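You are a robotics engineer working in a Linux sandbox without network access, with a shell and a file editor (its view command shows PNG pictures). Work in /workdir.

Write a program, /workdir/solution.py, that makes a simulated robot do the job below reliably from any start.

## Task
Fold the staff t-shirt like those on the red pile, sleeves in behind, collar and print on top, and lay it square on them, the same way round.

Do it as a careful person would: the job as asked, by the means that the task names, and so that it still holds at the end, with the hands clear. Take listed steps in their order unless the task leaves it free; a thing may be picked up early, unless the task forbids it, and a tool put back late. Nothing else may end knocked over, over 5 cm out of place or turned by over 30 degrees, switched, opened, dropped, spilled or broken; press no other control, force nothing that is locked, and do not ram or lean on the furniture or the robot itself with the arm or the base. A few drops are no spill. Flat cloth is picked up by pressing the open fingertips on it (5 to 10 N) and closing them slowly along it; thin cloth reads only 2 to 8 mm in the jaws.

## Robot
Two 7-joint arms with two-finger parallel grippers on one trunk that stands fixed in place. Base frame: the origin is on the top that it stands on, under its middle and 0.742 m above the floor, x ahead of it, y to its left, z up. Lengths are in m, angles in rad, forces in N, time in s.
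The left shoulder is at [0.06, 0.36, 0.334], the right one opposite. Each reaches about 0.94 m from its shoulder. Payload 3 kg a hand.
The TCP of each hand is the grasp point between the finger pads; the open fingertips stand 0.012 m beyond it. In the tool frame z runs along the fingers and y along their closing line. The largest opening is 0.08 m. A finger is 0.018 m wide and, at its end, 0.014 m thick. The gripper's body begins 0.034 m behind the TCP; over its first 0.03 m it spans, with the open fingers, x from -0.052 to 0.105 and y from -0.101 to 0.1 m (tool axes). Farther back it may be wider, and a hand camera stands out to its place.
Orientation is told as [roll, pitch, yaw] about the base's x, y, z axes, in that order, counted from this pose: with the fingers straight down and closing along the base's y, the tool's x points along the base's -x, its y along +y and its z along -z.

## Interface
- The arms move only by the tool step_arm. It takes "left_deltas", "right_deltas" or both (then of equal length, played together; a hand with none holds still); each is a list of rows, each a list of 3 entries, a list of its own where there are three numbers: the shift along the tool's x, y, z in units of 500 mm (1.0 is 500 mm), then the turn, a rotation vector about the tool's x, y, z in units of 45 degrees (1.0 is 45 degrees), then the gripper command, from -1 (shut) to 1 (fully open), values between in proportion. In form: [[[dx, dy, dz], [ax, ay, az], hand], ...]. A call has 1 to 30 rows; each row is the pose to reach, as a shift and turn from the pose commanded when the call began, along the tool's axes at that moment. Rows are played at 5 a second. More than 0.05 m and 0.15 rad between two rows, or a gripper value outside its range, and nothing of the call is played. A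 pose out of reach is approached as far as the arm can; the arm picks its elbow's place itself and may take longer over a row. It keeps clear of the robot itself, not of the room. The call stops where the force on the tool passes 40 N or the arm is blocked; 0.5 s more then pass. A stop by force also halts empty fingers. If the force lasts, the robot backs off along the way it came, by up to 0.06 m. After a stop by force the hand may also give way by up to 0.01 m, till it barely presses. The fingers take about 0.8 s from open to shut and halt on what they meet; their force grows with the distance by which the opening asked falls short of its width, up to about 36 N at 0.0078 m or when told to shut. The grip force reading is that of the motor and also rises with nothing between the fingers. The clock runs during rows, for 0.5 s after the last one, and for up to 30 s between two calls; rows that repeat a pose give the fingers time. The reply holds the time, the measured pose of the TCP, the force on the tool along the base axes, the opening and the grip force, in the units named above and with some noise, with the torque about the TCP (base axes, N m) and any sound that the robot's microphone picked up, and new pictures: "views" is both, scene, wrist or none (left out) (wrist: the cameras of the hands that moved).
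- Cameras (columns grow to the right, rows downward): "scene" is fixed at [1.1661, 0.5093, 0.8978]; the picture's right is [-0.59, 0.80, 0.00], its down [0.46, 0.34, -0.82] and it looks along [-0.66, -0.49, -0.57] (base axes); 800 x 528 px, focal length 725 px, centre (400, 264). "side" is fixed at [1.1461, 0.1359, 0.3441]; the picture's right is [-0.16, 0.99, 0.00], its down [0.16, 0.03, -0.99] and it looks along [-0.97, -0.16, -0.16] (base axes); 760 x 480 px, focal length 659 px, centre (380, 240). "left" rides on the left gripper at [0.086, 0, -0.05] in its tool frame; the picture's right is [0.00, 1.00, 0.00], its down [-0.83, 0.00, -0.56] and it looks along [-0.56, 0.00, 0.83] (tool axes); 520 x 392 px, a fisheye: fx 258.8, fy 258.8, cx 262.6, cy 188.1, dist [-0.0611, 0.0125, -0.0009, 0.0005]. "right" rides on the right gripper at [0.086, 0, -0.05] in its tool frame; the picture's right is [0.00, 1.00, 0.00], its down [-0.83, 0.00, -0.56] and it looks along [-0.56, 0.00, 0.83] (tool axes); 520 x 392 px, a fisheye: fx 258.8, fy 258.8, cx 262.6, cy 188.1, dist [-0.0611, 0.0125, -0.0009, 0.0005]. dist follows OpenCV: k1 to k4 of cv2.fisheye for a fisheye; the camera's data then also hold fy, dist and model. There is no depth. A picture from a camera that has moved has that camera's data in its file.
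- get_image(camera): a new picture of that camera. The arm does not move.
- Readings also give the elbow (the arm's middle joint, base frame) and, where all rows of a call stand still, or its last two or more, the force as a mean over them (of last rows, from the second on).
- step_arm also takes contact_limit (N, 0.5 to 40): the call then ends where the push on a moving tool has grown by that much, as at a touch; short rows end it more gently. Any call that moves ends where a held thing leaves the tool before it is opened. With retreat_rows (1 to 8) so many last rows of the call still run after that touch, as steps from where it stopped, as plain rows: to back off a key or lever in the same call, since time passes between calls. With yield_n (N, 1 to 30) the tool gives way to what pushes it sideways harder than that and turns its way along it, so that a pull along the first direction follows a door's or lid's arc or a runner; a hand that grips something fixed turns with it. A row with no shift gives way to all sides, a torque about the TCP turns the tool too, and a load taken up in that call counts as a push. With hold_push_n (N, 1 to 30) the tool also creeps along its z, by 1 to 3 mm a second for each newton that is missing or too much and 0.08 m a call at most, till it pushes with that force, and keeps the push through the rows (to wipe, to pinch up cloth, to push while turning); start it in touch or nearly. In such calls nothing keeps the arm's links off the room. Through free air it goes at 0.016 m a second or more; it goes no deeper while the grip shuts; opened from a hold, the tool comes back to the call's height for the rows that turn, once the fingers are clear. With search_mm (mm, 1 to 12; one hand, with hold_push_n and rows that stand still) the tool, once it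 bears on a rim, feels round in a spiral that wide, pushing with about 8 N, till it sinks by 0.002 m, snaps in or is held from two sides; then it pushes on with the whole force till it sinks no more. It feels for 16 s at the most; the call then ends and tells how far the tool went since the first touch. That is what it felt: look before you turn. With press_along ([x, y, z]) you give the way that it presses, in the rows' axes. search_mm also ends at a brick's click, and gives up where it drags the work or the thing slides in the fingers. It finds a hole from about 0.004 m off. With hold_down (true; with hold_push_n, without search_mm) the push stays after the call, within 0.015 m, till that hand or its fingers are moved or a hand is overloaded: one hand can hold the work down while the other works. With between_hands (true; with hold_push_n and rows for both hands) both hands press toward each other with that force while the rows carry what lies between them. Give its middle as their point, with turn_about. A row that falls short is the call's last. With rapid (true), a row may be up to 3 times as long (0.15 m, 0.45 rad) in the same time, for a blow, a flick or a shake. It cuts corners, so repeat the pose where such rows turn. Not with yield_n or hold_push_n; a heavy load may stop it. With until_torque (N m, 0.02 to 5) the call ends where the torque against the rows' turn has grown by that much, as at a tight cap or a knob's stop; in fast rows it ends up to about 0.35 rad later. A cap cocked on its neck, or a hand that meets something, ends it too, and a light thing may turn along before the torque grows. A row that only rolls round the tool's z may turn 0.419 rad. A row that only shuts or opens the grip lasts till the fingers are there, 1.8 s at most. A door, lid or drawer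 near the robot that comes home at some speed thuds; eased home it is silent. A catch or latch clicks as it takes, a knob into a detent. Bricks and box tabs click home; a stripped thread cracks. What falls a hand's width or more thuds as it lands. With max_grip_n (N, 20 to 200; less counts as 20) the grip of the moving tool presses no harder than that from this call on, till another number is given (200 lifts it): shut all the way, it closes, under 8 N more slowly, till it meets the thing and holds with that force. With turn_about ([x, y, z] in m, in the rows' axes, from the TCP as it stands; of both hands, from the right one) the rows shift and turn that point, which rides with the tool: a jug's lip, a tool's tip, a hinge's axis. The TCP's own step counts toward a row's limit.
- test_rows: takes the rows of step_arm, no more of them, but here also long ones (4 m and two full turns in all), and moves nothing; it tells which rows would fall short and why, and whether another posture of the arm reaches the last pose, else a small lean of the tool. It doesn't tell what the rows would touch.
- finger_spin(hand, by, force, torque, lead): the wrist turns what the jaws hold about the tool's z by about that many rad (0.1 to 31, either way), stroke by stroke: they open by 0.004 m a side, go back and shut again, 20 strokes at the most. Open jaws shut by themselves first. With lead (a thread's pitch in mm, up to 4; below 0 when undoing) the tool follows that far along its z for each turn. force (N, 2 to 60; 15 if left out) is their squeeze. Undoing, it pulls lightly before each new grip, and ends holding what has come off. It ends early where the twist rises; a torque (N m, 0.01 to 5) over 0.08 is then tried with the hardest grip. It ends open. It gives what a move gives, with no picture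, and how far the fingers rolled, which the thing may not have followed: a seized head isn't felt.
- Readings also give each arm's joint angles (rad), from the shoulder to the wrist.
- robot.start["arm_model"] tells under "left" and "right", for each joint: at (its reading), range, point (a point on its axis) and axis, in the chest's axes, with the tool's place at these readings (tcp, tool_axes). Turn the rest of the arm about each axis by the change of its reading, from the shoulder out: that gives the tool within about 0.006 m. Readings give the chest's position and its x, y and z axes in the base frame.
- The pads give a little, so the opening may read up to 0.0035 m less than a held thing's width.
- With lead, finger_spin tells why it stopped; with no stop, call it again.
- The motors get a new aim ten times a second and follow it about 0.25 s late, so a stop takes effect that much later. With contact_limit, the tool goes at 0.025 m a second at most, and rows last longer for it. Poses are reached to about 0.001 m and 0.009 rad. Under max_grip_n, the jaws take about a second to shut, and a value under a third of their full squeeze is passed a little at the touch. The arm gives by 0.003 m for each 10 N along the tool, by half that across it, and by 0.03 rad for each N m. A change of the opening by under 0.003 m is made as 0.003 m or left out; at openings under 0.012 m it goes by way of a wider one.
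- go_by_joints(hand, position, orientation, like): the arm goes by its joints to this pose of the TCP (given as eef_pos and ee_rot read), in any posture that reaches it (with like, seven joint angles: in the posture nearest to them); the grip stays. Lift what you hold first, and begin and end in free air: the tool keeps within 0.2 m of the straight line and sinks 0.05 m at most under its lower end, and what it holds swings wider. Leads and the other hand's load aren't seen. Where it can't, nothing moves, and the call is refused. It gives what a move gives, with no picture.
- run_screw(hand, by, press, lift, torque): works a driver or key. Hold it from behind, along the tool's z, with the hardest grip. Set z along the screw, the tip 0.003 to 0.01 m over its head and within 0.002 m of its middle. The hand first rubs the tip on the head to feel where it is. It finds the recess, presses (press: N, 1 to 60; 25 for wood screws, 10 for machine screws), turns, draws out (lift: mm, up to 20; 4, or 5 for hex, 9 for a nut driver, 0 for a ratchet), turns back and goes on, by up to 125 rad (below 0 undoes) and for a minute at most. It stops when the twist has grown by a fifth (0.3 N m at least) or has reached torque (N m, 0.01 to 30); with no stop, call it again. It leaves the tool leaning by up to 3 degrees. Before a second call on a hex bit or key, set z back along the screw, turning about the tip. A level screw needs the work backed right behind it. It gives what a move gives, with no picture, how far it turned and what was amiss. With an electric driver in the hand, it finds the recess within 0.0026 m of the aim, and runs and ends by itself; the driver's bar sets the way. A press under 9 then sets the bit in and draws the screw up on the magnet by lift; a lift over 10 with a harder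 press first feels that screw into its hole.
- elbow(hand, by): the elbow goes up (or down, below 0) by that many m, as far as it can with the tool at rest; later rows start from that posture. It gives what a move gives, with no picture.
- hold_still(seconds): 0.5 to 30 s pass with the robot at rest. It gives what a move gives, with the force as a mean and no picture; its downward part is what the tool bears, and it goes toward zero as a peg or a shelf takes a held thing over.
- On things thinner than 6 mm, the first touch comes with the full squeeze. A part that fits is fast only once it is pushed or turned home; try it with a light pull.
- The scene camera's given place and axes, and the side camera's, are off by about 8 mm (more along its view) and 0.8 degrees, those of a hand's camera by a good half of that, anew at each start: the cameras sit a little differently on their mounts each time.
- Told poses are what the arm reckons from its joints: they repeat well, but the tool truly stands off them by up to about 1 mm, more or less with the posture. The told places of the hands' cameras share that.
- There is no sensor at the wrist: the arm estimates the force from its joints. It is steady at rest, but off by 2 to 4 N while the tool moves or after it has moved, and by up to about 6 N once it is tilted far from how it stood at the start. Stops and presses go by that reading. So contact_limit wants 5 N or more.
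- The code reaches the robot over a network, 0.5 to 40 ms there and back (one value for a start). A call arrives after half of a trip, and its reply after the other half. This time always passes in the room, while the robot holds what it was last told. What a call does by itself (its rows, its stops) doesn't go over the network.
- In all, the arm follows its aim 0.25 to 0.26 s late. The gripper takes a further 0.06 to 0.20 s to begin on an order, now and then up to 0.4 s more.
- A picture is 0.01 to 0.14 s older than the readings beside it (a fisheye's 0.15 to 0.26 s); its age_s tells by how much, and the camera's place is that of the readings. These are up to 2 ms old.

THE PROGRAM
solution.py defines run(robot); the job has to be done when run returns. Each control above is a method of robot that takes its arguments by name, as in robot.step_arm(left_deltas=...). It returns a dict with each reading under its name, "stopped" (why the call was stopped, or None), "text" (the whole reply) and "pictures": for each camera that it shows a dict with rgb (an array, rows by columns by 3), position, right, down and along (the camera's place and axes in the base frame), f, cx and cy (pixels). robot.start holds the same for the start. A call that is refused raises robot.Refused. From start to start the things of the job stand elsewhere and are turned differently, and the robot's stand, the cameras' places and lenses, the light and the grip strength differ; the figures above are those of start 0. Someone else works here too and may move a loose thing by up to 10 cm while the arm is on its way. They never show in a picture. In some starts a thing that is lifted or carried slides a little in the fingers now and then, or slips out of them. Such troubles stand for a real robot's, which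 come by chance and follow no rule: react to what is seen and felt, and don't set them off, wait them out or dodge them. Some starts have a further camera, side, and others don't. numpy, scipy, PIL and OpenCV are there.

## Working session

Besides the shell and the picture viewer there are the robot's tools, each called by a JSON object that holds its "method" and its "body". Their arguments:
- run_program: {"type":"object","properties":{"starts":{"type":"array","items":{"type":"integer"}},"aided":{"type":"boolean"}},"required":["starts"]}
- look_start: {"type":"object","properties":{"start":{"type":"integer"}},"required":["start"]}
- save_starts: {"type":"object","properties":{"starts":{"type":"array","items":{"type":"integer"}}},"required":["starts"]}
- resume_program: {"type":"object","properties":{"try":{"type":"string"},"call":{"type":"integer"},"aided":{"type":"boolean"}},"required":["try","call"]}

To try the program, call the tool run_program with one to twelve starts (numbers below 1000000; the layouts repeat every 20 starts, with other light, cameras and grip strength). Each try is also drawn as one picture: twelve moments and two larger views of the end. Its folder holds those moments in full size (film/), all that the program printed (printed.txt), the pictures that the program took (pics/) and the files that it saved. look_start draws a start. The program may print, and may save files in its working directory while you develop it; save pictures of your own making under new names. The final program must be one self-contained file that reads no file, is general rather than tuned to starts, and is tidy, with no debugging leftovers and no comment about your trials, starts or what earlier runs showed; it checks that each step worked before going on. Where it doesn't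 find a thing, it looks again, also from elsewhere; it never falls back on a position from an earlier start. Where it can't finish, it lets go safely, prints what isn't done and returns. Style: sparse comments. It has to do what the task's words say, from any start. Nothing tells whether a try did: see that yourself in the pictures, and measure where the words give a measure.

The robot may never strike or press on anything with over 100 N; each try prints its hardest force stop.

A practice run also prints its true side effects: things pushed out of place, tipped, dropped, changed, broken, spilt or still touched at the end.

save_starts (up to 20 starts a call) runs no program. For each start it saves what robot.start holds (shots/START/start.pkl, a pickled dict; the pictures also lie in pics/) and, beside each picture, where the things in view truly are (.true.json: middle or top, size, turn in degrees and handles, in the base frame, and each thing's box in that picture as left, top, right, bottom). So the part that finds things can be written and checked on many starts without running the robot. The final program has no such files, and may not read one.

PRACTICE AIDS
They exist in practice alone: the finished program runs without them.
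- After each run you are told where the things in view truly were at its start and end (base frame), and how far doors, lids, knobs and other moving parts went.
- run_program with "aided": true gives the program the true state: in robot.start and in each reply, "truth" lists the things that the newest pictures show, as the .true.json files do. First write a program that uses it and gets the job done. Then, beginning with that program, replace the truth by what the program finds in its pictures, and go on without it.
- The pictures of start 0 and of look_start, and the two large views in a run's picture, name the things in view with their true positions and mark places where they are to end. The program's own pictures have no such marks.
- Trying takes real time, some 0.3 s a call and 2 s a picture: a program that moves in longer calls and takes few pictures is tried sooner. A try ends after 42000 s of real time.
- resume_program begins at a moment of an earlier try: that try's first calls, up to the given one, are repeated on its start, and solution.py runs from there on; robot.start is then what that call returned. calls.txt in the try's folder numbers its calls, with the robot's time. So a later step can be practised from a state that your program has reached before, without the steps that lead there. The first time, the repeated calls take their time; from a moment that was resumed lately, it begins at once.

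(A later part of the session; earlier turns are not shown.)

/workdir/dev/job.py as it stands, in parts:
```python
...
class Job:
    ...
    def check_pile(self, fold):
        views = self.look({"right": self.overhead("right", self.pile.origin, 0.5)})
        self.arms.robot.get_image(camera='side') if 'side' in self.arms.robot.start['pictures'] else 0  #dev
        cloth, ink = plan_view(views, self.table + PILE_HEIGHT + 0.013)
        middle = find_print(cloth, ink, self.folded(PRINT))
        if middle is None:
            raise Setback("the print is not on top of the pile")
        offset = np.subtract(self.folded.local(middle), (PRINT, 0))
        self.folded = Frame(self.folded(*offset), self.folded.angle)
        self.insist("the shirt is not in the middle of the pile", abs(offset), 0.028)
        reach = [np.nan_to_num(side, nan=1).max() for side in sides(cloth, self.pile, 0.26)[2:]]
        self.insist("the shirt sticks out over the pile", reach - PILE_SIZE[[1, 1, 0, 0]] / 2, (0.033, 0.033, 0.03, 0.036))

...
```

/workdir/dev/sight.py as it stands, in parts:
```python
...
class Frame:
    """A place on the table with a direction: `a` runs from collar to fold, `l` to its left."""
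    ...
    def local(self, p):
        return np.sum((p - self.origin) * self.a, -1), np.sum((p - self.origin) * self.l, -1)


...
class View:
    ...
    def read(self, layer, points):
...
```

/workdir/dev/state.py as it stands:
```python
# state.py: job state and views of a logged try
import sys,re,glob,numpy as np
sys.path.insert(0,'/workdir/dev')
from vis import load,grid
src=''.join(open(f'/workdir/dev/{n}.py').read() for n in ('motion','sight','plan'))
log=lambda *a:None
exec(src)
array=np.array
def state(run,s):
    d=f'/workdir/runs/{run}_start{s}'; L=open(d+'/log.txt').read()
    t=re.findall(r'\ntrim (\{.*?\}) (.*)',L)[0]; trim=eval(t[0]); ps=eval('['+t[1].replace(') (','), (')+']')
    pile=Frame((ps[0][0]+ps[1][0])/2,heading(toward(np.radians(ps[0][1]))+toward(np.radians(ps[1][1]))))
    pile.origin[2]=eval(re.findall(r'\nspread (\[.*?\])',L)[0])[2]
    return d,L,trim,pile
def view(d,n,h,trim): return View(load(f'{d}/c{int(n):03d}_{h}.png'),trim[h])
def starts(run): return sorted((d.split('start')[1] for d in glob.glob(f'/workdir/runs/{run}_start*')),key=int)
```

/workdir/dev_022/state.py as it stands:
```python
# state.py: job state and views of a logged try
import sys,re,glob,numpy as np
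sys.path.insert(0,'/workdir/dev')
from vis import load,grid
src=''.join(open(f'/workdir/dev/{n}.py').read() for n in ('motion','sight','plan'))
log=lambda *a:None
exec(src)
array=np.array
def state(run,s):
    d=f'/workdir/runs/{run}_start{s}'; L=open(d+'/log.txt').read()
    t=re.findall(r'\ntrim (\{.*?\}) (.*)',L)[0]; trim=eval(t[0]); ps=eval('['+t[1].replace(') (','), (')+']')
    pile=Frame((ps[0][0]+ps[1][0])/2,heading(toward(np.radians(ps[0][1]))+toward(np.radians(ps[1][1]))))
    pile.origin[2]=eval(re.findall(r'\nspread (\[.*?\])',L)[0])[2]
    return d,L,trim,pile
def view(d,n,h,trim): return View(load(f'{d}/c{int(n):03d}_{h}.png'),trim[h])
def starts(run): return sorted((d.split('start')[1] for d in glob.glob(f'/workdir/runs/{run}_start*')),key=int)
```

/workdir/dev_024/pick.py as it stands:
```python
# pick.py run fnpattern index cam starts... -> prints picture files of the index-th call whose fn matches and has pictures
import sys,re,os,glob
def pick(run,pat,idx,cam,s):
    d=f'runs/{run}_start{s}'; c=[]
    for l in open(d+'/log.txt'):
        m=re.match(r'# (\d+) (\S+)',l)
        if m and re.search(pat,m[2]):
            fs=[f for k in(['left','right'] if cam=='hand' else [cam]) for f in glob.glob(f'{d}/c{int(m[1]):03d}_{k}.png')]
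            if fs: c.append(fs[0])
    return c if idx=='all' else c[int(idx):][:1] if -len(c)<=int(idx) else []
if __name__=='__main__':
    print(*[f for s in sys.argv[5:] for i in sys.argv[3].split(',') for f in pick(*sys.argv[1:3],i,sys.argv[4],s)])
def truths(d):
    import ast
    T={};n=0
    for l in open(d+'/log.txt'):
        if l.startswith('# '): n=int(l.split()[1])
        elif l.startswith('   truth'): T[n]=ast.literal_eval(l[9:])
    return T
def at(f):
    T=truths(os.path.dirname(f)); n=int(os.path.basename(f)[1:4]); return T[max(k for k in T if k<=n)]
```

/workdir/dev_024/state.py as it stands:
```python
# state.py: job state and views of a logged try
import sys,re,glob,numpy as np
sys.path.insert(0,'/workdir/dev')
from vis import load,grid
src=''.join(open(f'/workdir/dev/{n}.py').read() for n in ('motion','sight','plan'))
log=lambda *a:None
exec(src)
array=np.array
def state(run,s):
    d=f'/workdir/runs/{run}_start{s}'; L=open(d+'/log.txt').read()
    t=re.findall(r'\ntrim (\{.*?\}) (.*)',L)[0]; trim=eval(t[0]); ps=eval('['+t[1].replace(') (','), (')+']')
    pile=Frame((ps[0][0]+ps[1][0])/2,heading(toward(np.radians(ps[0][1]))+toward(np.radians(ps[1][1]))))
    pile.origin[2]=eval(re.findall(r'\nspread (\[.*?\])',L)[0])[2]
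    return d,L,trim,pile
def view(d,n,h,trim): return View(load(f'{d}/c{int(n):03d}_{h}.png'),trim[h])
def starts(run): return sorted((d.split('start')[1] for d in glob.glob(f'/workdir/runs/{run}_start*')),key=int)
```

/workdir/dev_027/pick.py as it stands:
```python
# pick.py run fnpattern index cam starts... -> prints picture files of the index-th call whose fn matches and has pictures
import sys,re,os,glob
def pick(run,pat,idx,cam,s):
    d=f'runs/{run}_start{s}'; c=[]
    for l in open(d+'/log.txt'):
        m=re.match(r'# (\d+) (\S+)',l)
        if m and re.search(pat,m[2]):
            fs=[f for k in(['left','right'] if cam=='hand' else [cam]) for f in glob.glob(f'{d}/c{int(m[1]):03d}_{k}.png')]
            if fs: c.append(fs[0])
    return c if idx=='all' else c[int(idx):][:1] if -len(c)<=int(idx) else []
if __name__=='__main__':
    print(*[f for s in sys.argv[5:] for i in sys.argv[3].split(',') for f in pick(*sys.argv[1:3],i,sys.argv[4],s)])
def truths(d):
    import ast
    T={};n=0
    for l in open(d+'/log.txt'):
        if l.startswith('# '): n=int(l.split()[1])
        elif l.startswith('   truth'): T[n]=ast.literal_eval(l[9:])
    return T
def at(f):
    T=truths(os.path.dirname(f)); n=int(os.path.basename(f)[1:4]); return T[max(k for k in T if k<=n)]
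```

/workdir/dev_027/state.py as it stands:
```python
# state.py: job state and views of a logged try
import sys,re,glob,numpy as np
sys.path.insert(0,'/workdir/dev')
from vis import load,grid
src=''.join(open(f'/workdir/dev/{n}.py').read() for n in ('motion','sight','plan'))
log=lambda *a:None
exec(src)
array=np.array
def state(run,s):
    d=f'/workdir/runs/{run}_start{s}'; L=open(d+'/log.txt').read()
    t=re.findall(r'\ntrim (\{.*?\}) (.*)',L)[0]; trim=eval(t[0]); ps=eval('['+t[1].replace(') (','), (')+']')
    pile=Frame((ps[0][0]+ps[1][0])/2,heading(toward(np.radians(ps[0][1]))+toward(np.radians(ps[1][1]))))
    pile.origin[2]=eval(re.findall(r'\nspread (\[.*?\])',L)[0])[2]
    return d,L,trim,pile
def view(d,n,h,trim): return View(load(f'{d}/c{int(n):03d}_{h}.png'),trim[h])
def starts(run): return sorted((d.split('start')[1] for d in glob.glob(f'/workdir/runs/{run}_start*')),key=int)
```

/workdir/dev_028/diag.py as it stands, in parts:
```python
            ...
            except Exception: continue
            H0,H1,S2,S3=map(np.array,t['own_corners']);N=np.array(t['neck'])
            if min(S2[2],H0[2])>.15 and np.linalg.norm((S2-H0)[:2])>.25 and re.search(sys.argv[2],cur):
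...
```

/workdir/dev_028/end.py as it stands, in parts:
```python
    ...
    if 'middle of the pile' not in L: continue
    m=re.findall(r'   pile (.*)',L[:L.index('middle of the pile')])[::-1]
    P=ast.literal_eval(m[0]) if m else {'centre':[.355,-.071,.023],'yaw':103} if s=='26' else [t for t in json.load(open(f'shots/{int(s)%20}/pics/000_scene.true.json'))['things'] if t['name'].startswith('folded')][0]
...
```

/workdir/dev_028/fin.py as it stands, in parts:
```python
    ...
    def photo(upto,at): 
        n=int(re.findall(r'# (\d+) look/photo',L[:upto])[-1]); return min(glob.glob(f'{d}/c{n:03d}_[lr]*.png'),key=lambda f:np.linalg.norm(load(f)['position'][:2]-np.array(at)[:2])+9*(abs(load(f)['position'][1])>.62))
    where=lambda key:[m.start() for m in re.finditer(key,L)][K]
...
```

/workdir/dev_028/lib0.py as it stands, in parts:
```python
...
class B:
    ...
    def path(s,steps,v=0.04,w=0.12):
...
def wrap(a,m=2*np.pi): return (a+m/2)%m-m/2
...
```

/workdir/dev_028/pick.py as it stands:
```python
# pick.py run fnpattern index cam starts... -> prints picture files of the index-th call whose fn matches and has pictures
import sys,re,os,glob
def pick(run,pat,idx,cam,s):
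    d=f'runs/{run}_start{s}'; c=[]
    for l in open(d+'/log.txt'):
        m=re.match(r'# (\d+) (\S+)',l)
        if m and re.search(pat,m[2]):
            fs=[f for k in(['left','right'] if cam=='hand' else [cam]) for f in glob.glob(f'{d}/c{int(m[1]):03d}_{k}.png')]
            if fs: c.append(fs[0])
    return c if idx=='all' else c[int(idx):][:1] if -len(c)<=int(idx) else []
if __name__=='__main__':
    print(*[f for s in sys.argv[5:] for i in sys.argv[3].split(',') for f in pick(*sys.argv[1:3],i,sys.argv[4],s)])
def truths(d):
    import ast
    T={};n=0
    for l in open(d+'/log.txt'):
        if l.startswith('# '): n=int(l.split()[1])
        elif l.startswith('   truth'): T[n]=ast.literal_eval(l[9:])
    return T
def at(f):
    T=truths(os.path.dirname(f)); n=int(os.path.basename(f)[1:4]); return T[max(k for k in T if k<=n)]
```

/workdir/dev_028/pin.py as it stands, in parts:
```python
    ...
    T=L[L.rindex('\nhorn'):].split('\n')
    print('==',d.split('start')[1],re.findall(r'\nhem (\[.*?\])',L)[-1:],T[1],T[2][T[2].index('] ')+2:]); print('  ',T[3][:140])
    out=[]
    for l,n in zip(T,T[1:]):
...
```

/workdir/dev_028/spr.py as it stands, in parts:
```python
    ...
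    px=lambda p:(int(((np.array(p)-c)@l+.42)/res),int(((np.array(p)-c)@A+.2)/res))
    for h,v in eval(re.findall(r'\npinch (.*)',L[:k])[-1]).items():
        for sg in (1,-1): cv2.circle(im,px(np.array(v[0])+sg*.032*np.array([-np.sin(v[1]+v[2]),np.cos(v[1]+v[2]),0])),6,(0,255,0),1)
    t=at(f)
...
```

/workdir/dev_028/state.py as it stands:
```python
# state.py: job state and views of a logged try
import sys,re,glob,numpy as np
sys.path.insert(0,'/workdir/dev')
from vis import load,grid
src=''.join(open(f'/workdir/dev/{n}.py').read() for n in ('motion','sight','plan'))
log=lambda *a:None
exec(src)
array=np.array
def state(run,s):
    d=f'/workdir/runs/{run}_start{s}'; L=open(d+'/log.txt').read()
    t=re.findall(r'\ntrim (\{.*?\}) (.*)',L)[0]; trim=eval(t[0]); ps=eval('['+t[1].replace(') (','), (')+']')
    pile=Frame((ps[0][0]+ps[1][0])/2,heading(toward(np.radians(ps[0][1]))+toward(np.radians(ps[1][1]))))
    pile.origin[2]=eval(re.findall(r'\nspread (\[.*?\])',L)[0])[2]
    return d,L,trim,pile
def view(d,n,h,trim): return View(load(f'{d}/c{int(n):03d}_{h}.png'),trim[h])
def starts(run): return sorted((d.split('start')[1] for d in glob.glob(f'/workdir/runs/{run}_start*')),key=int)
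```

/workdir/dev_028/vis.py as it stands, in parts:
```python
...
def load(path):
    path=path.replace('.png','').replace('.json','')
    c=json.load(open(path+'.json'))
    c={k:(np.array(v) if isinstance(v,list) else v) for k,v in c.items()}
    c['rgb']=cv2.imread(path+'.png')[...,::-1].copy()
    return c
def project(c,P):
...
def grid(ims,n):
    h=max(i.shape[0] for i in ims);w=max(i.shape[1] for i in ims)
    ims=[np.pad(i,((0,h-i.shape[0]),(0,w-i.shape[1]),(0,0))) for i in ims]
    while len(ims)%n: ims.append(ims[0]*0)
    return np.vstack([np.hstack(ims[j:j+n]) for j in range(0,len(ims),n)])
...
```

View /workdir/v/a.jpg

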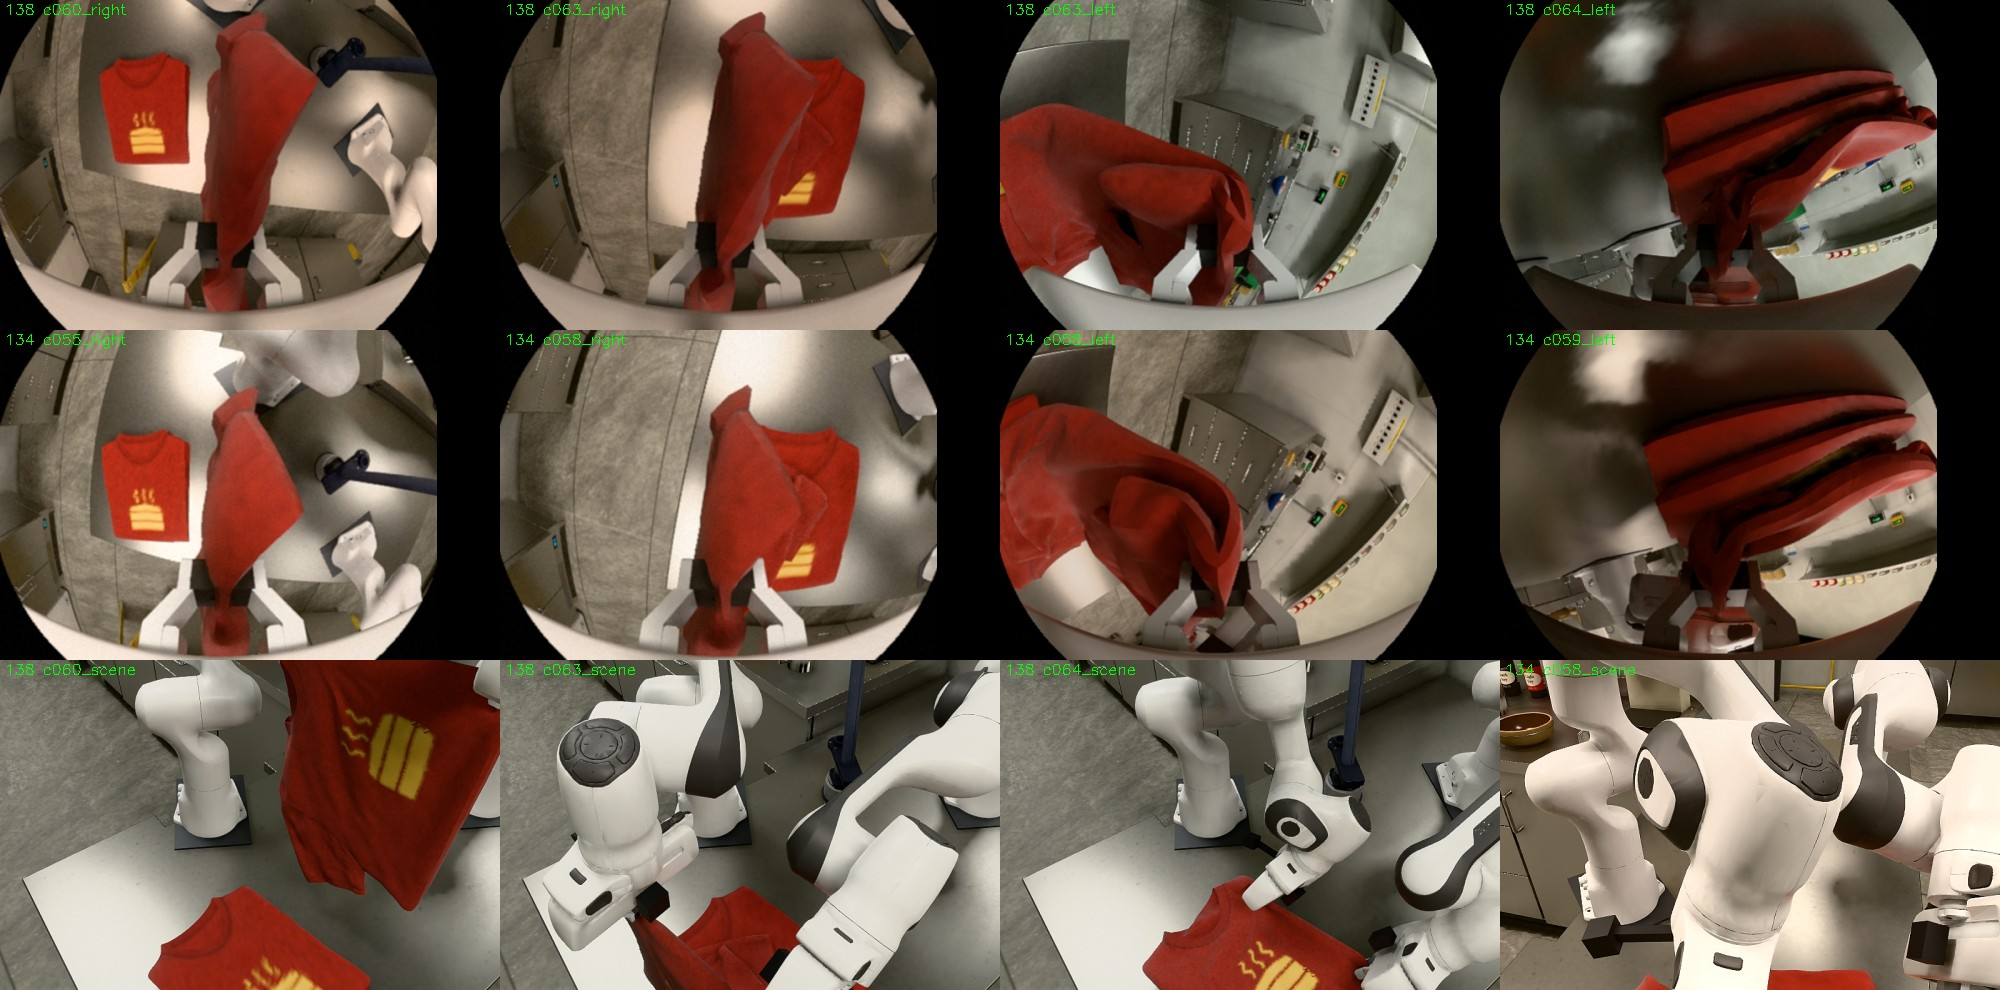

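```bash
cd /workdir && cat > dev/t_shear.py <<'E'
import sys; sys.path.insert(0,'dev')
from state import *
from pick import truths
rows=[]
for run in sys.argv[1:]:
  for s in starts(run):
    d=f'runs/{run}_start{s}'; L=open(d+'/log.txt').read()
    if 'middle of the pile' not in L: continue
    L=L[:L.index('middle of the pile')]; T=truths(d)
    P=eval(re.findall(r'   pile (.*)',L)[-1]); F=Frame(P['centre'],np.radians(P['yaw']-90))
    nh=int(re.findall(r'# (\d+) follow_pile',L)[-1]); ne=int(re.findall(r'# (\d+) look/photo',L)[-1])
    m=re.findall(r'\ncrease (\[.*?\]) (\S+) (\[.*?\]) (\S+) (\[.*?\])',L)[-1]; pin=eval(re.findall(r'\npinch (.*)',L)[-1])
    sh=Frame(eval(m[0]),pin['right'][1]); near=sh.local(np.array(pin['right'][0]))[0]
    ws=re.findall(r'lay_on_pile t \S+ l(\[.*?\]) w(\S+) r(\[.*?\]) w(\S+)',L)
    f=lambda p:100*np.array(F.local(np.array(p)))
    C=np.array([f(c) for c in T[ne]['corners']]); fr=C[np.argmax(C@[1,-1])]; nr=C[np.argmax(C@[-1,-1])]; fl=C[np.argmax(C@[1,1])]
    t=T.get(nh); low=sorted(t['own_corners'],key=lambda p:p[2])[:2]
    hem=eval(re.findall(r'\nhem (\[.*?\])',L)[-1].replace('nan','0'))
    print(run,'%3s'%s,'near %.0f fold %.1f'%(near*1e3,100*float(m[3])),'Rlen %4.1f'%(100*eval(m[4].replace('nan','0'))[0]),'hem %2.0f %.0f'%tuple(1e3*np.array(hem)),'w',ws[1][1][-2:],ws[1][3][-2:],'| hang C %4.1f'%f(t['centre'])[0],*['(%5.1f %4.1f %4.1f)'%(*f(p),100*p[2]) for p in low],'| end FR %.1f %.1f NR %.1f %.1f FL %.1f'%(*fr,*nr,fl[0]))
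E
python3 dev/t_shear.py 027 028 029
```

```text
027  61 near 80 fold 35.0 Rlen 34.2 hem 59 240 w 66 62 | hang C  2.0 ( -3.0 24.7  9.8) (-10.2 28.5 19.2) | end FR 16.7 -15.3 NR -16.8 -14.6 FL 18.2
027  62 near 75 fold 35.8 Rlen 31.9 hem 35 224 w 62 62 | hang C  1.7 ( -5.0 21.5  9.1) ( -9.4 28.2 18.2) | end FR 16.7 -10.5 NR -16.2 -13.4 FL 18.4
027  63 near 74 fold 33.7 Rlen 31.5 hem 53 234 w 66 71 | hang C  2.2 ( -2.9 22.0  9.8) (-10.6 25.2 18.9) | end FR 16.9 -13.0 NR -16.2 -13.7 FL 16.8
027  67 near 69 fold 35.2 Rlen 33.3 hem 86 249 w 66 66 | hang C  0.9 ( -6.9 22.2  8.9) (-11.7 29.4 18.7) | end FR 18.7 -8.8 NR -16.2 -14.2 FL 18.3
027  68 near 60 fold 33.0 Rlen 32.4 hem 68 220 w 65 72 | hang C  0.9 ( -3.7 21.2  9.3) (-11.4 29.0 19.3) | end FR 15.9 -12.8 NR -16.7 -12.5 FL 16.7
027  69 near 77 fold 35.3 Rlen 30.6 hem 82 235 w 07 65 | hang C  2.2 ( -3.6 21.7  9.6) ( -8.1 28.8 18.6) | end FR 16.6 -13.5 NR -17.1 -13.7 FL 17.7
027  70 near 82 fold 35.5 Rlen 33.0 hem 65 219 w 59 57 | hang C  0.8 ( -6.4 20.4  9.1) (-12.4 29.4 20.3) | end FR 17.7 -10.0 NR -16.6 -12.7 FL 18.5
027  75 near 83 fold 35.5 Rlen 33.5 hem 41 229 w 78 64 | hang C  2.8 ( -3.2 22.9  9.5) ( -8.7 27.4 19.8) | end FR 18.3 -12.7 NR -15.3 -13.0 FL 19.3
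027  77 near 77 fold 34.4 Rlen 28.2 hem 56 228 w 67 72 | hang C  0.8 ( -6.8 20.7  9.1) (-11.5 28.7 18.2) | end FR 18.2 -10.3 NR -16.7 -12.0 FL 17.3
027  78 near 82 fold 36.1 Rlen 34.9 hem 72 215 w 67 07 | hang C  1.8 ( -5.3 22.9  9.4) (-10.0 25.7 18.5) | end FR 20.3 -11.9 NR -15.0 -14.4 FL 18.3
027 117 near 73 fold 34.1 Rlen 27.1 hem 44 229 w 67 63 | hang C  1.2 ( -4.8 23.0  8.8) (-11.4 27.1 17.5) | end FR 18.9 -12.5 NR -15.3 -14.8 FL 16.4
028  97 near 71 fold 33.8 Rlen 33.6 hem 52 242 w 62 08 | hang C  1.3 ( -7.0 22.0  9.2) (-12.8 28.0 18.6) | end FR 17.3 -12.1 NR -16.4 -14.1 FL 18.2
028 100 near 75 fold 34.6 Rlen 30.7 hem 40 219 w 62 76 | hang C  2.0 ( -4.7 21.0  9.7) (-11.4 29.0 20.3) | end FR 17.6 -11.1 NR -17.2 -11.6 FL 17.4
028 104 near 79 fold 35.2 Rlen 31.8 hem 62 238 w 64 74 | hang C  1.5 ( -5.9 21.7 10.0) (-12.6 28.4 20.8) | end FR 16.6 -12.9 NR -16.9 -13.3 FL 17.8
028 105 near 64 fold 33.7 Rlen 33.3 hem 81 189 w 67 67 | hang C  0.8 ( -5.0 17.3 10.0) (-12.1 30.4 19.5) | end FR 15.8 -10.7 NR -16.9 -13.0 FL 17.4
028 107 near 71 fold 33.4 Rlen 30.5 hem 71 244 w 63 67 | hang C  0.7 ( -6.8 22.0 10.1) (-10.2 28.7 19.3) | end FR 16.4 -11.4 NR -16.6 -14.3 FL 17.2
028 110 near 62 fold 33.4 Rlen 29.8 hem 62 199 w 68 76 | hang C  0.7 ( -5.3 19.3  8.7) (-10.9 29.3 19.7) | end FR 16.6 -13.3 NR -16.5 -15.0 FL 17.3
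028 111 near 77 fold 33.5 Rlen 29.6 hem 57 256 w 78 74 | hang C  0.5 ( -8.4 21.6  9.8) (-13.5 28.0 19.5) | end FR 14.3 -14.0 NR -19.1 -13.0 FL 16.3
028 112 near 65 fold 34.1 Rlen 29.7 hem 42 225 w 73 07 | hang C  2.7 ( -0.4 21.3 10.6) ( -7.1 27.1 19.8) | end FR 19.3 -11.5 NR -14.8 -12.7 FL 17.6
028 118 near 79 fold 35.6 Rlen 31.2 hem 59 218 w 69 66 | hang C  1.9 ( -3.5 16.3 10.0) ( -9.6 31.1 19.7) | end FR 17.6 -11.3 NR -19.5 -8.4 FL 18.2
028 125 near 75 fold 34.4 Rlen 35.0 hem 62 213 w 69 67 | hang C  1.4 ( -3.1 21.3  8.6) ( -9.5 26.8 16.8) | end FR 18.2 -9.6 NR -15.5 -13.6 FL 17.5
029 106 near 72 fold 33.7 Rlen 32.4 hem 58 231 w 63 73 | hang C  1.7 ( -5.4 19.4 10.0) (-10.4 26.6 19.4) | end FR 15.4 -13.6 NR -17.4 -13.1 FL 17.6
029 107 near 77 fold 34.3 Rlen 31.2 hem 65 263 w 63 76 | hang C  1.3 ( -7.0 22.4 10.1) (-11.6 28.7 18.3) | end FR 17.7 -11.9 NR -16.5 -14.8 FL 17.7
029 110 near 70 fold 34.7 Rlen 34.3 hem 44 199 w 68 65 | hang C  1.6 ( -3.4 17.8  9.3) (-10.0 30.2 19.8) | end FR 16.1 -13.4 NR -17.6 -12.2 FL 17.6
029 111 near 69 fold 33.0 Rlen 30.5 hem 67 249 w 78 82 | hang C  1.2 ( -6.3 22.9  9.6) (-11.1 26.4 17.4) | end FR 17.1 -13.3 NR -17.5 -13.8 FL 16.9
029 123 near 76 fold 34.7 Rlen 33.6 hem 52 234 w 65 68 | hang C  1.5 ( -5.3 21.9  9.4) (-10.9 28.1 18.4) | end FR 16.5 -12.9 NR -16.4 -14.7 FL 16.9
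029 125 near 68 fold 34.1 Rlen 33.8 hem 57 216 w 78 67 | hang C  0.8 ( -5.5 18.4  9.1) (-12.1 30.1 18.8) | end FR 17.4 -10.0 NR -14.3 -12.6 FL 17.1
029 133 near 74 fold 33.5 Rlen 30.9 hem 58 212 w 65 06 | hang C  1.5 ( -4.2 21.4  9.8) (-10.1 26.3 20.1) | end FR 15.9 -14.5 NR -17.1 -13.7 FL 17.6
029 134 near 75 fold 35.7 Rlen 41.0 hem 41 222 w 06 68 | hang C  1.8 ( -6.1 21.4  8.9) ( -9.8 28.5 18.8) | end FR 18.2 -9.9 NR -15.9 -15.1 FL 18.0
029 136 near 79 fold 34.7 Rlen 33.1 hem 48 246 w 65 73 | hang C  1.6 ( -5.4 20.6 10.1) (-11.8 26.9 19.1) | end FR 14.9 -11.4 NR -16.0 -13.8 FL 17.4
029 137 near 70 fold 34.0 Rlen 33.6 hem 60 200 w 74 63 | hang C  1.0 ( -5.2 18.5  9.3) (-12.5 29.5 20.5) | end FR 15.2 -13.4 NR -17.7 -11.9 FL 16.5
029 138 near 84 fold 35.8 Rlen 33.5 hem 93 236 w 72 58 | hang C  2.5 ( -4.6 21.6  9.6) ( -8.2 27.9 18.6) | end FR 20.2 -10.2 NR -15.1 -14.0 FL 18.1
029 139 near 74 fold 35.0 Rlen 34.6 hem 66 242 w 63 63 | hang C  2.4 ( -2.3 22.1  9.0) ( -8.0 28.0 17.9) | end FR 17.5 -13.3 NR -16.6 -12.5 FL 18.1
```

```bash
cd /workdir && cat > /tmp/h2.py <<'E'
import sys; sys.path.insert(0,'dev')
from state import *
o=[];acc=[]
for run in ('028','029'):
  for s in starts(run):
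    try: d,L,trim,pile=state(run,s)
    except Exception: continue
    P=eval(re.findall(r'   pile (.*)',L)[0]); F=Frame(P['centre'],np.radians(P['yaw']-90))
    o.append([*F.local(pile.origin),np.degrees(wrap(pile.angle-F.angle))])
    ns=[int(n) for n in re.findall(r'# (\d+) look/photo',L)[:4]]
    A,B=np.meshgrid(np.arange(-.22,.22,.001),np.arange(-.18,.18,.001),indexing='ij')
    for n in ns[1:3]: acc.append(view(d,n,'right',trim).read('cloth',F(A,B,.005)))
print(np.mean(o,0),np.std(o,0))
M=np.nanmean(acc,0)
for j in (50,70,90,100,105,110,130,180,230,250,255,260,270,290,310):
    k=np.flatnonzero(M[:,j]>.5); print(j-180,k[[0,-1]]-220 if len(k) else None,end='; ')
print()
for i in (70,100,220,340,380):
    k=np.flatnonzero(M[i]>.5); print(i-220,k[[0,-1]]-180,end='; ')
E
python3 /tmp/h2.py; grep -m1 "truth" runs/029_start106/log.txt | cut -c1-900; python3 -c "
import json;print(json.load(open('shots/0/pics/000_scene.true.json'))['things'][1:3])"; grep truth runs/029_start106/log.txt | tail -1
```

```text
[ 0.00834973  0.00233402 -0.30434783] [0.0010463  0.00053761 0.47729151]
-130 [-144  168]; -110 [-149  175]; -90 [-155  176]; -80 [-162  176]; -75 [-168  177]; -70 [-170  177]; -50 [-162  177]; 0 [-156  178]; 50 [-163  179]; 70 [-170  180]; 75 [-168  180]; 80 [-163  180]; 90 [-157  181]; 110 [-150  181]; 130 [-146  177]; 
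-150 [-107  113]; -120 [-139  143]; 0 [-136  140]; 120 [-133  137]; 160 [-133  137];    truth {'name': 'staff t-shirt', 'centre': [0.391, 0.128, 0.041], 'corners': [[0.234, 0.153, 0.005], [0.35, 0.004, 0.008], [0.481, 0.086, 0.059], [0.436, 0.234, 0.001]], 'top_z': 0.142, 'own_corners': [[0.359, 0.217, 0.002], [0.413, 0.122, -0.001], [0.249, 0.173, 0.009], [0.431, 0.21, -0.001]], 'lies_open': 0.12, 'neck': [0.389, 0.014, 0.002]}
[{'name': 'folded staff t-shirt', 'centre': [0.401, -0.142, 0.028], 'size': [0.286, 0.372, 0.02], 'yaw': 107.0, 'tilt': 0, 'foot_top_z': [0.018, 0.037], 'box': [248, 276, 454, 425]}, {'name': 'folded staff t-shirt', 'centre': [0.405, -0.135, 0.008], 'size': [0.286, 0.372, 0.02], 'yaw': 104.0, 'tilt': 0, 'foot_top_z': [-0.002, 0.018], 'box': [249, 314, 458, 438]}]
   truth {'name': 'staff t-shirt', 'centre': [0.388, -0.166, 0.048], 'corners': [[0.241, -0.334, 0.045], [0.562, -0.265, 0.061], [0.524, -0.006, 0.055], [0.198, -0.064, 0.055]], 'top_z': 0.073, 'own_corners': [[0.264, -0.199, 0.043], [0.258, -0.145, 0.04], [0.337, -0.221, 0.057], [0.31, -0.127, 0.038]], 'lies_open': 0.29, 'neck': [0.211, -0.193, 0.039]}
```

```bash
cd /workdir && cat > dev/t_flap.py <<'E'
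import sys; sys.path.insert(0,'dev')
from state import *
from pick import truths
rows=[]
for run in sys.argv[1:]:
  for s in starts(run):
    d=f'runs/{run}_start{s}'; L=open(d+'/log.txt').read()
    if 'middle of the pile' not in L: continue
    L=L[:L.index('middle of the pile')]; T=truths(d)
    P=eval(re.findall(r'   pile (.*)',L)[-1]); F=Frame(P['centre'],np.radians(P['yaw']-90))
    ne=int(re.findall(r'# (\d+) look/photo',L)[-1]); ns=re.findall(r"# (\d+) \S+lay_on_pile t \S+ l(\[.*?\]).*\['sc",L)
    f=lambda p:100*np.array([*F.local(np.array(p)),p[2]-P['centre'][2]-.01])
    C=np.array([f(c) for c in T[ne]['corners']]); fr=C[np.argmax(C@[1,-1,0])]
    C=np.array([f(c) for c in T[int(ns[-1][0])]['corners']]); fr0=C[np.argmax(C@[1,-1,0])]
    W=np.array([f(c) for c in T[int(ns[-2][0])]['corners']]); w=W[np.argmax(W@[1,1,0])]
    H=np.array([f(c) for c in T[int(ns[-3][0])+1]['corners']]); h=H[np.argmax(H@[1,0,-1])]
    g=lambda p:'(%5.1f %5.1f %4.1f)'%tuple(p)
    rows.append(('AB'[P['yaw']>118],run,'%3s'%s,'hang',g(h),'hand',g(f(eval(ns[-2][1]))),'flap',g(w),'FR0',g(fr0),'FR',g(fr)))
for r in sorted(rows): print(*r)
E
python3 dev/t_flap.py 027 028 029
```

```text
A 027  61 hang ( 18.0  19.8 18.2) hand ( 15.3 -15.2 29.0) flap ( -1.4   5.7  0.8) FR0 ( 16.8 -15.0  2.4) FR ( 16.7 -15.3  1.7)
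A 027  63 hang ( 18.3  18.9 17.2) hand ( 14.9 -15.3 28.7) flap ( 16.3  -6.9  1.5) FR0 ( 17.1 -12.8  1.8) FR ( 16.9 -13.0  1.7)
A 027  68 hang ( 15.4  19.3 16.7) hand ( 13.9 -13.5 28.4) flap ( 15.9  -6.6  0.3) FR0 ( 16.0 -12.4  2.4) FR ( 15.9 -12.8  2.4)
A 027  69 hang ( 17.5  18.1 17.0) hand ( 15.6 -15.3 28.5) flap ( -2.5   6.8  0.9) FR0 ( 16.7 -13.2  3.1) FR ( 16.6 -13.5  2.2)
A 027  75 hang ( 17.4  19.7 18.7) hand ( 16.0 -15.2 28.9) flap ( 17.7  -6.1  1.4) FR0 ( 18.4 -12.4  3.1) FR ( 18.3 -12.7  1.7)
A 028 100 hang ( 15.3  18.7 20.0) hand ( 14.9 -15.4 28.3) flap ( 13.3  -2.5  0.9) FR0 ( 17.7 -10.6  2.8) FR ( 17.6 -11.1  1.7)
A 028 111 hang ( 18.3  25.9 49.7) hand ( 14.6 -15.2 28.9) flap ( 12.4  -4.5  0.6) FR0 ( 14.3 -13.4  2.5) FR ( 14.3 -14.0  1.8)
A 029 106 hang ( 16.9  17.9 17.0) hand ( 14.1 -16.4 28.8) flap ( 15.2  -6.0  0.5) FR0 ( 15.7 -13.4  2.4) FR ( 15.4 -13.6  2.4)
A 029 111 hang ( 15.2  18.2 15.6) hand ( 14.2 -15.8 29.2) flap ( 17.7 -14.4 24.3) FR0 ( 17.3 -12.8  2.3) FR ( 17.1 -13.3  1.5)
A 029 123 hang ( 16.3  18.9 15.6) hand ( 14.9 -16.1 28.6) flap ( 15.1  -6.4  1.3) FR0 ( 16.5 -12.9  2.0) FR ( 16.5 -12.9  2.1)
A 029 133 hang ( 17.3  20.4 20.4) hand ( 14.7 -16.2 29.0) flap ( -3.4   7.0  0.8) FR0 ( 15.9 -14.2  2.1) FR ( 15.9 -14.5  1.8)
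A 029 139 hang ( 18.1  17.0 17.4) hand ( 15.3 -15.9 28.6) flap ( 18.0  -7.8  1.3) FR0 ( 17.8 -12.9  2.6) FR ( 17.5 -13.3  1.3)
B 027  62 hang ( 16.1  19.5 19.2) hand ( 15.8 -15.2 28.7) flap (  8.0   1.4  0.8) FR0 ( 16.4 -10.4  2.2) FR ( 16.7 -10.5  1.2)
B 027  67 hang ( 15.2  19.5 18.9) hand ( 15.5 -10.9 28.2) flap ( 15.1  -3.5  2.7) FR0 ( 18.6  -8.6  3.2) FR ( 18.7  -8.8  2.5)
B 027  70 hang ( 14.2  18.6 17.9) hand ( 15.7 -10.6 28.6) flap ( 16.5  -4.7  2.0) FR0 ( 17.7  -9.9  2.3) FR ( 17.7 -10.0  1.9)
B 027  77 hang ( 14.9  18.6 15.1) hand ( 14.8 -12.5 28.4) flap ( 17.9  -7.3  4.5) FR0 ( 18.2 -10.3  3.9) FR ( 18.2 -10.3  2.2)
B 027  78 hang ( 17.4  19.4 17.2) hand ( 16.5 -11.6 28.9) flap ( 19.9  -8.3  3.0) FR0 ( 20.2 -11.6  3.5) FR ( 20.3 -11.9  1.6)
B 027 117 hang ( 16.6  19.9 16.8) hand ( 15.0 -12.4 28.6) flap ( 18.6  -7.3  1.8) FR0 ( 18.9 -12.1  2.7) FR ( 18.9 -12.5  1.1)
B 028  97 hang ( 15.0  18.0 15.1) hand ( 15.0 -15.2 28.3) flap ( 15.9  -6.6  3.8) FR0 ( 16.4 -12.6  2.5) FR ( 17.3 -12.1  2.4)
B 028 104 hang ( 14.9  19.1 15.5) hand ( 15.4 -15.1 28.4) flap ( 14.7  -6.2  1.6) FR0 ( 17.0 -12.4  3.1) FR ( 16.6 -12.9  1.7)
B 028 105 hang ( 15.0  18.6 15.3) hand ( 14.9 -15.1 28.5) flap ( 15.5  -4.2  2.4) FR0 ( 16.3  -9.5  3.5) FR ( 15.8 -10.7  3.2)
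B 028 107 hang ( 14.3  18.3 16.9) hand ( 14.8 -15.1 28.5) flap ( 15.8  -7.4  2.4) FR0 ( 16.1 -11.2  2.5) FR ( 16.4 -11.4  1.6)
B 028 110 hang ( 14.7  18.9 17.3) hand ( 14.9 -15.1 28.2) flap ( 15.9  -6.8  1.8) FR0 ( 16.7 -13.1  2.4) FR ( 16.6 -13.3  1.8)
B 028 112 hang ( 18.4  17.7 19.6) hand ( 14.9 -15.2 28.5) flap ( 19.1  -7.2  0.5) FR0 ( 19.1 -11.4  3.7) FR ( 19.3 -11.5  1.8)
B 028 118 hang ( 15.4  17.9 15.3) hand ( 15.7 -14.9 28.7) flap ( 16.5  -9.5  6.5) FR0 ( 17.4 -10.9  2.5) FR ( 17.6 -11.3  2.0)
B 028 125 hang ( 15.3  18.8 19.9) hand ( 15.9 -14.8 28.3) flap ( 15.9  -5.2  2.4) FR0 ( 18.0  -9.8  2.5) FR ( 18.2  -9.6  1.8)
B 029 107 hang ( 15.1  19.2 14.6) hand ( 14.9 -15.7 28.3) flap ( 16.1  -7.1  3.4) FR0 ( 17.5 -11.5  2.1) FR ( 17.7 -11.9  1.9)
B 029 110 hang ( 16.6  20.4 28.2) hand ( 15.9 -15.3 28.5) flap ( 16.3  -6.0  0.5) FR0 ( 15.8 -12.7  1.8) FR ( 16.1 -13.4  2.2)
B 029 125 hang ( 13.8  18.9 15.3) hand ( 15.5 -15.3 28.6) flap ( 13.7  -4.8  0.4) FR0 ( 15.5 -11.3  2.4) FR ( 17.4 -10.0  1.9)
B 029 134 hang ( 15.6  17.7 16.7) hand ( 15.8 -16.1 28.5) flap ( 16.1  -6.3  3.5) FR0 ( 18.0 -10.3  3.2) FR ( 18.2  -9.9  3.4)
B 029 136 hang ( 15.5  18.6 18.3) hand ( 14.8 -16.0 28.7) flap ( 14.1  -5.0  1.0) FR0 ( 15.7 -10.1  2.5) FR ( 14.9 -11.4  2.1)
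B 029 137 hang ( 14.5  20.7 16.1) hand ( 15.0 -15.7 28.9) flap ( 15.0  -4.0  1.8) FR0 ( 15.1 -12.8  3.4) FR ( 15.2 -13.4  2.2)
B 029 138 hang ( 18.0  19.2 16.2) hand ( 16.2 -14.9 28.8) flap ( 19.6  -6.5  4.2) FR0 ( 20.1 -10.4  3.7) FR ( 20.2 -10.2  2.6)
```

```bash
cd /workdir && ls runs/029_start123 | grep -v '^c[0-9]'; ls runs/029_start123/film; python3 - <<'E'
import glob,cv2,re,sys,numpy as np
sys.path.insert(0,'dev')
from vis import *
ims=[]
for d in sorted(glob.glob('runs/029_start*')):
    L=open(d+'/log.txt').read(); k=L.index('middle of the pile'); P=eval(re.findall(r'   pile (.*)',L[:k])[-1])
    fs=sorted(glob.glob(d+'/c*_side.png'))
    if not fs: continue
    c=load(fs[-1]); u,v=project(c,np.array(P['centre'])+[0,0,.02]); im=cv2.getRectSubPix(c['rgb'],(440,220),(float(u),float(v))); im=cv2.resize(im,None,fx=1.4,fy=1.4); cv2.putText(im,d[-3:],(5,25),0,.9,(0,255,0),2); ims.append(im)
cv2.imwrite('v/a.jpg',grid(ims,3)[...,::-1],[1,90])
E
```

```text
calls.txt
film
film.png
log.txt
pics
printed.txt
solution.py
00_0s.png
01_13s.png
02_29s.png
03_44s.png
04_57s.png
05_87s.png
06_106s.png
07_125s.png
08_142s.png
09_158s.png
10_181s.png
11_210s.png
```

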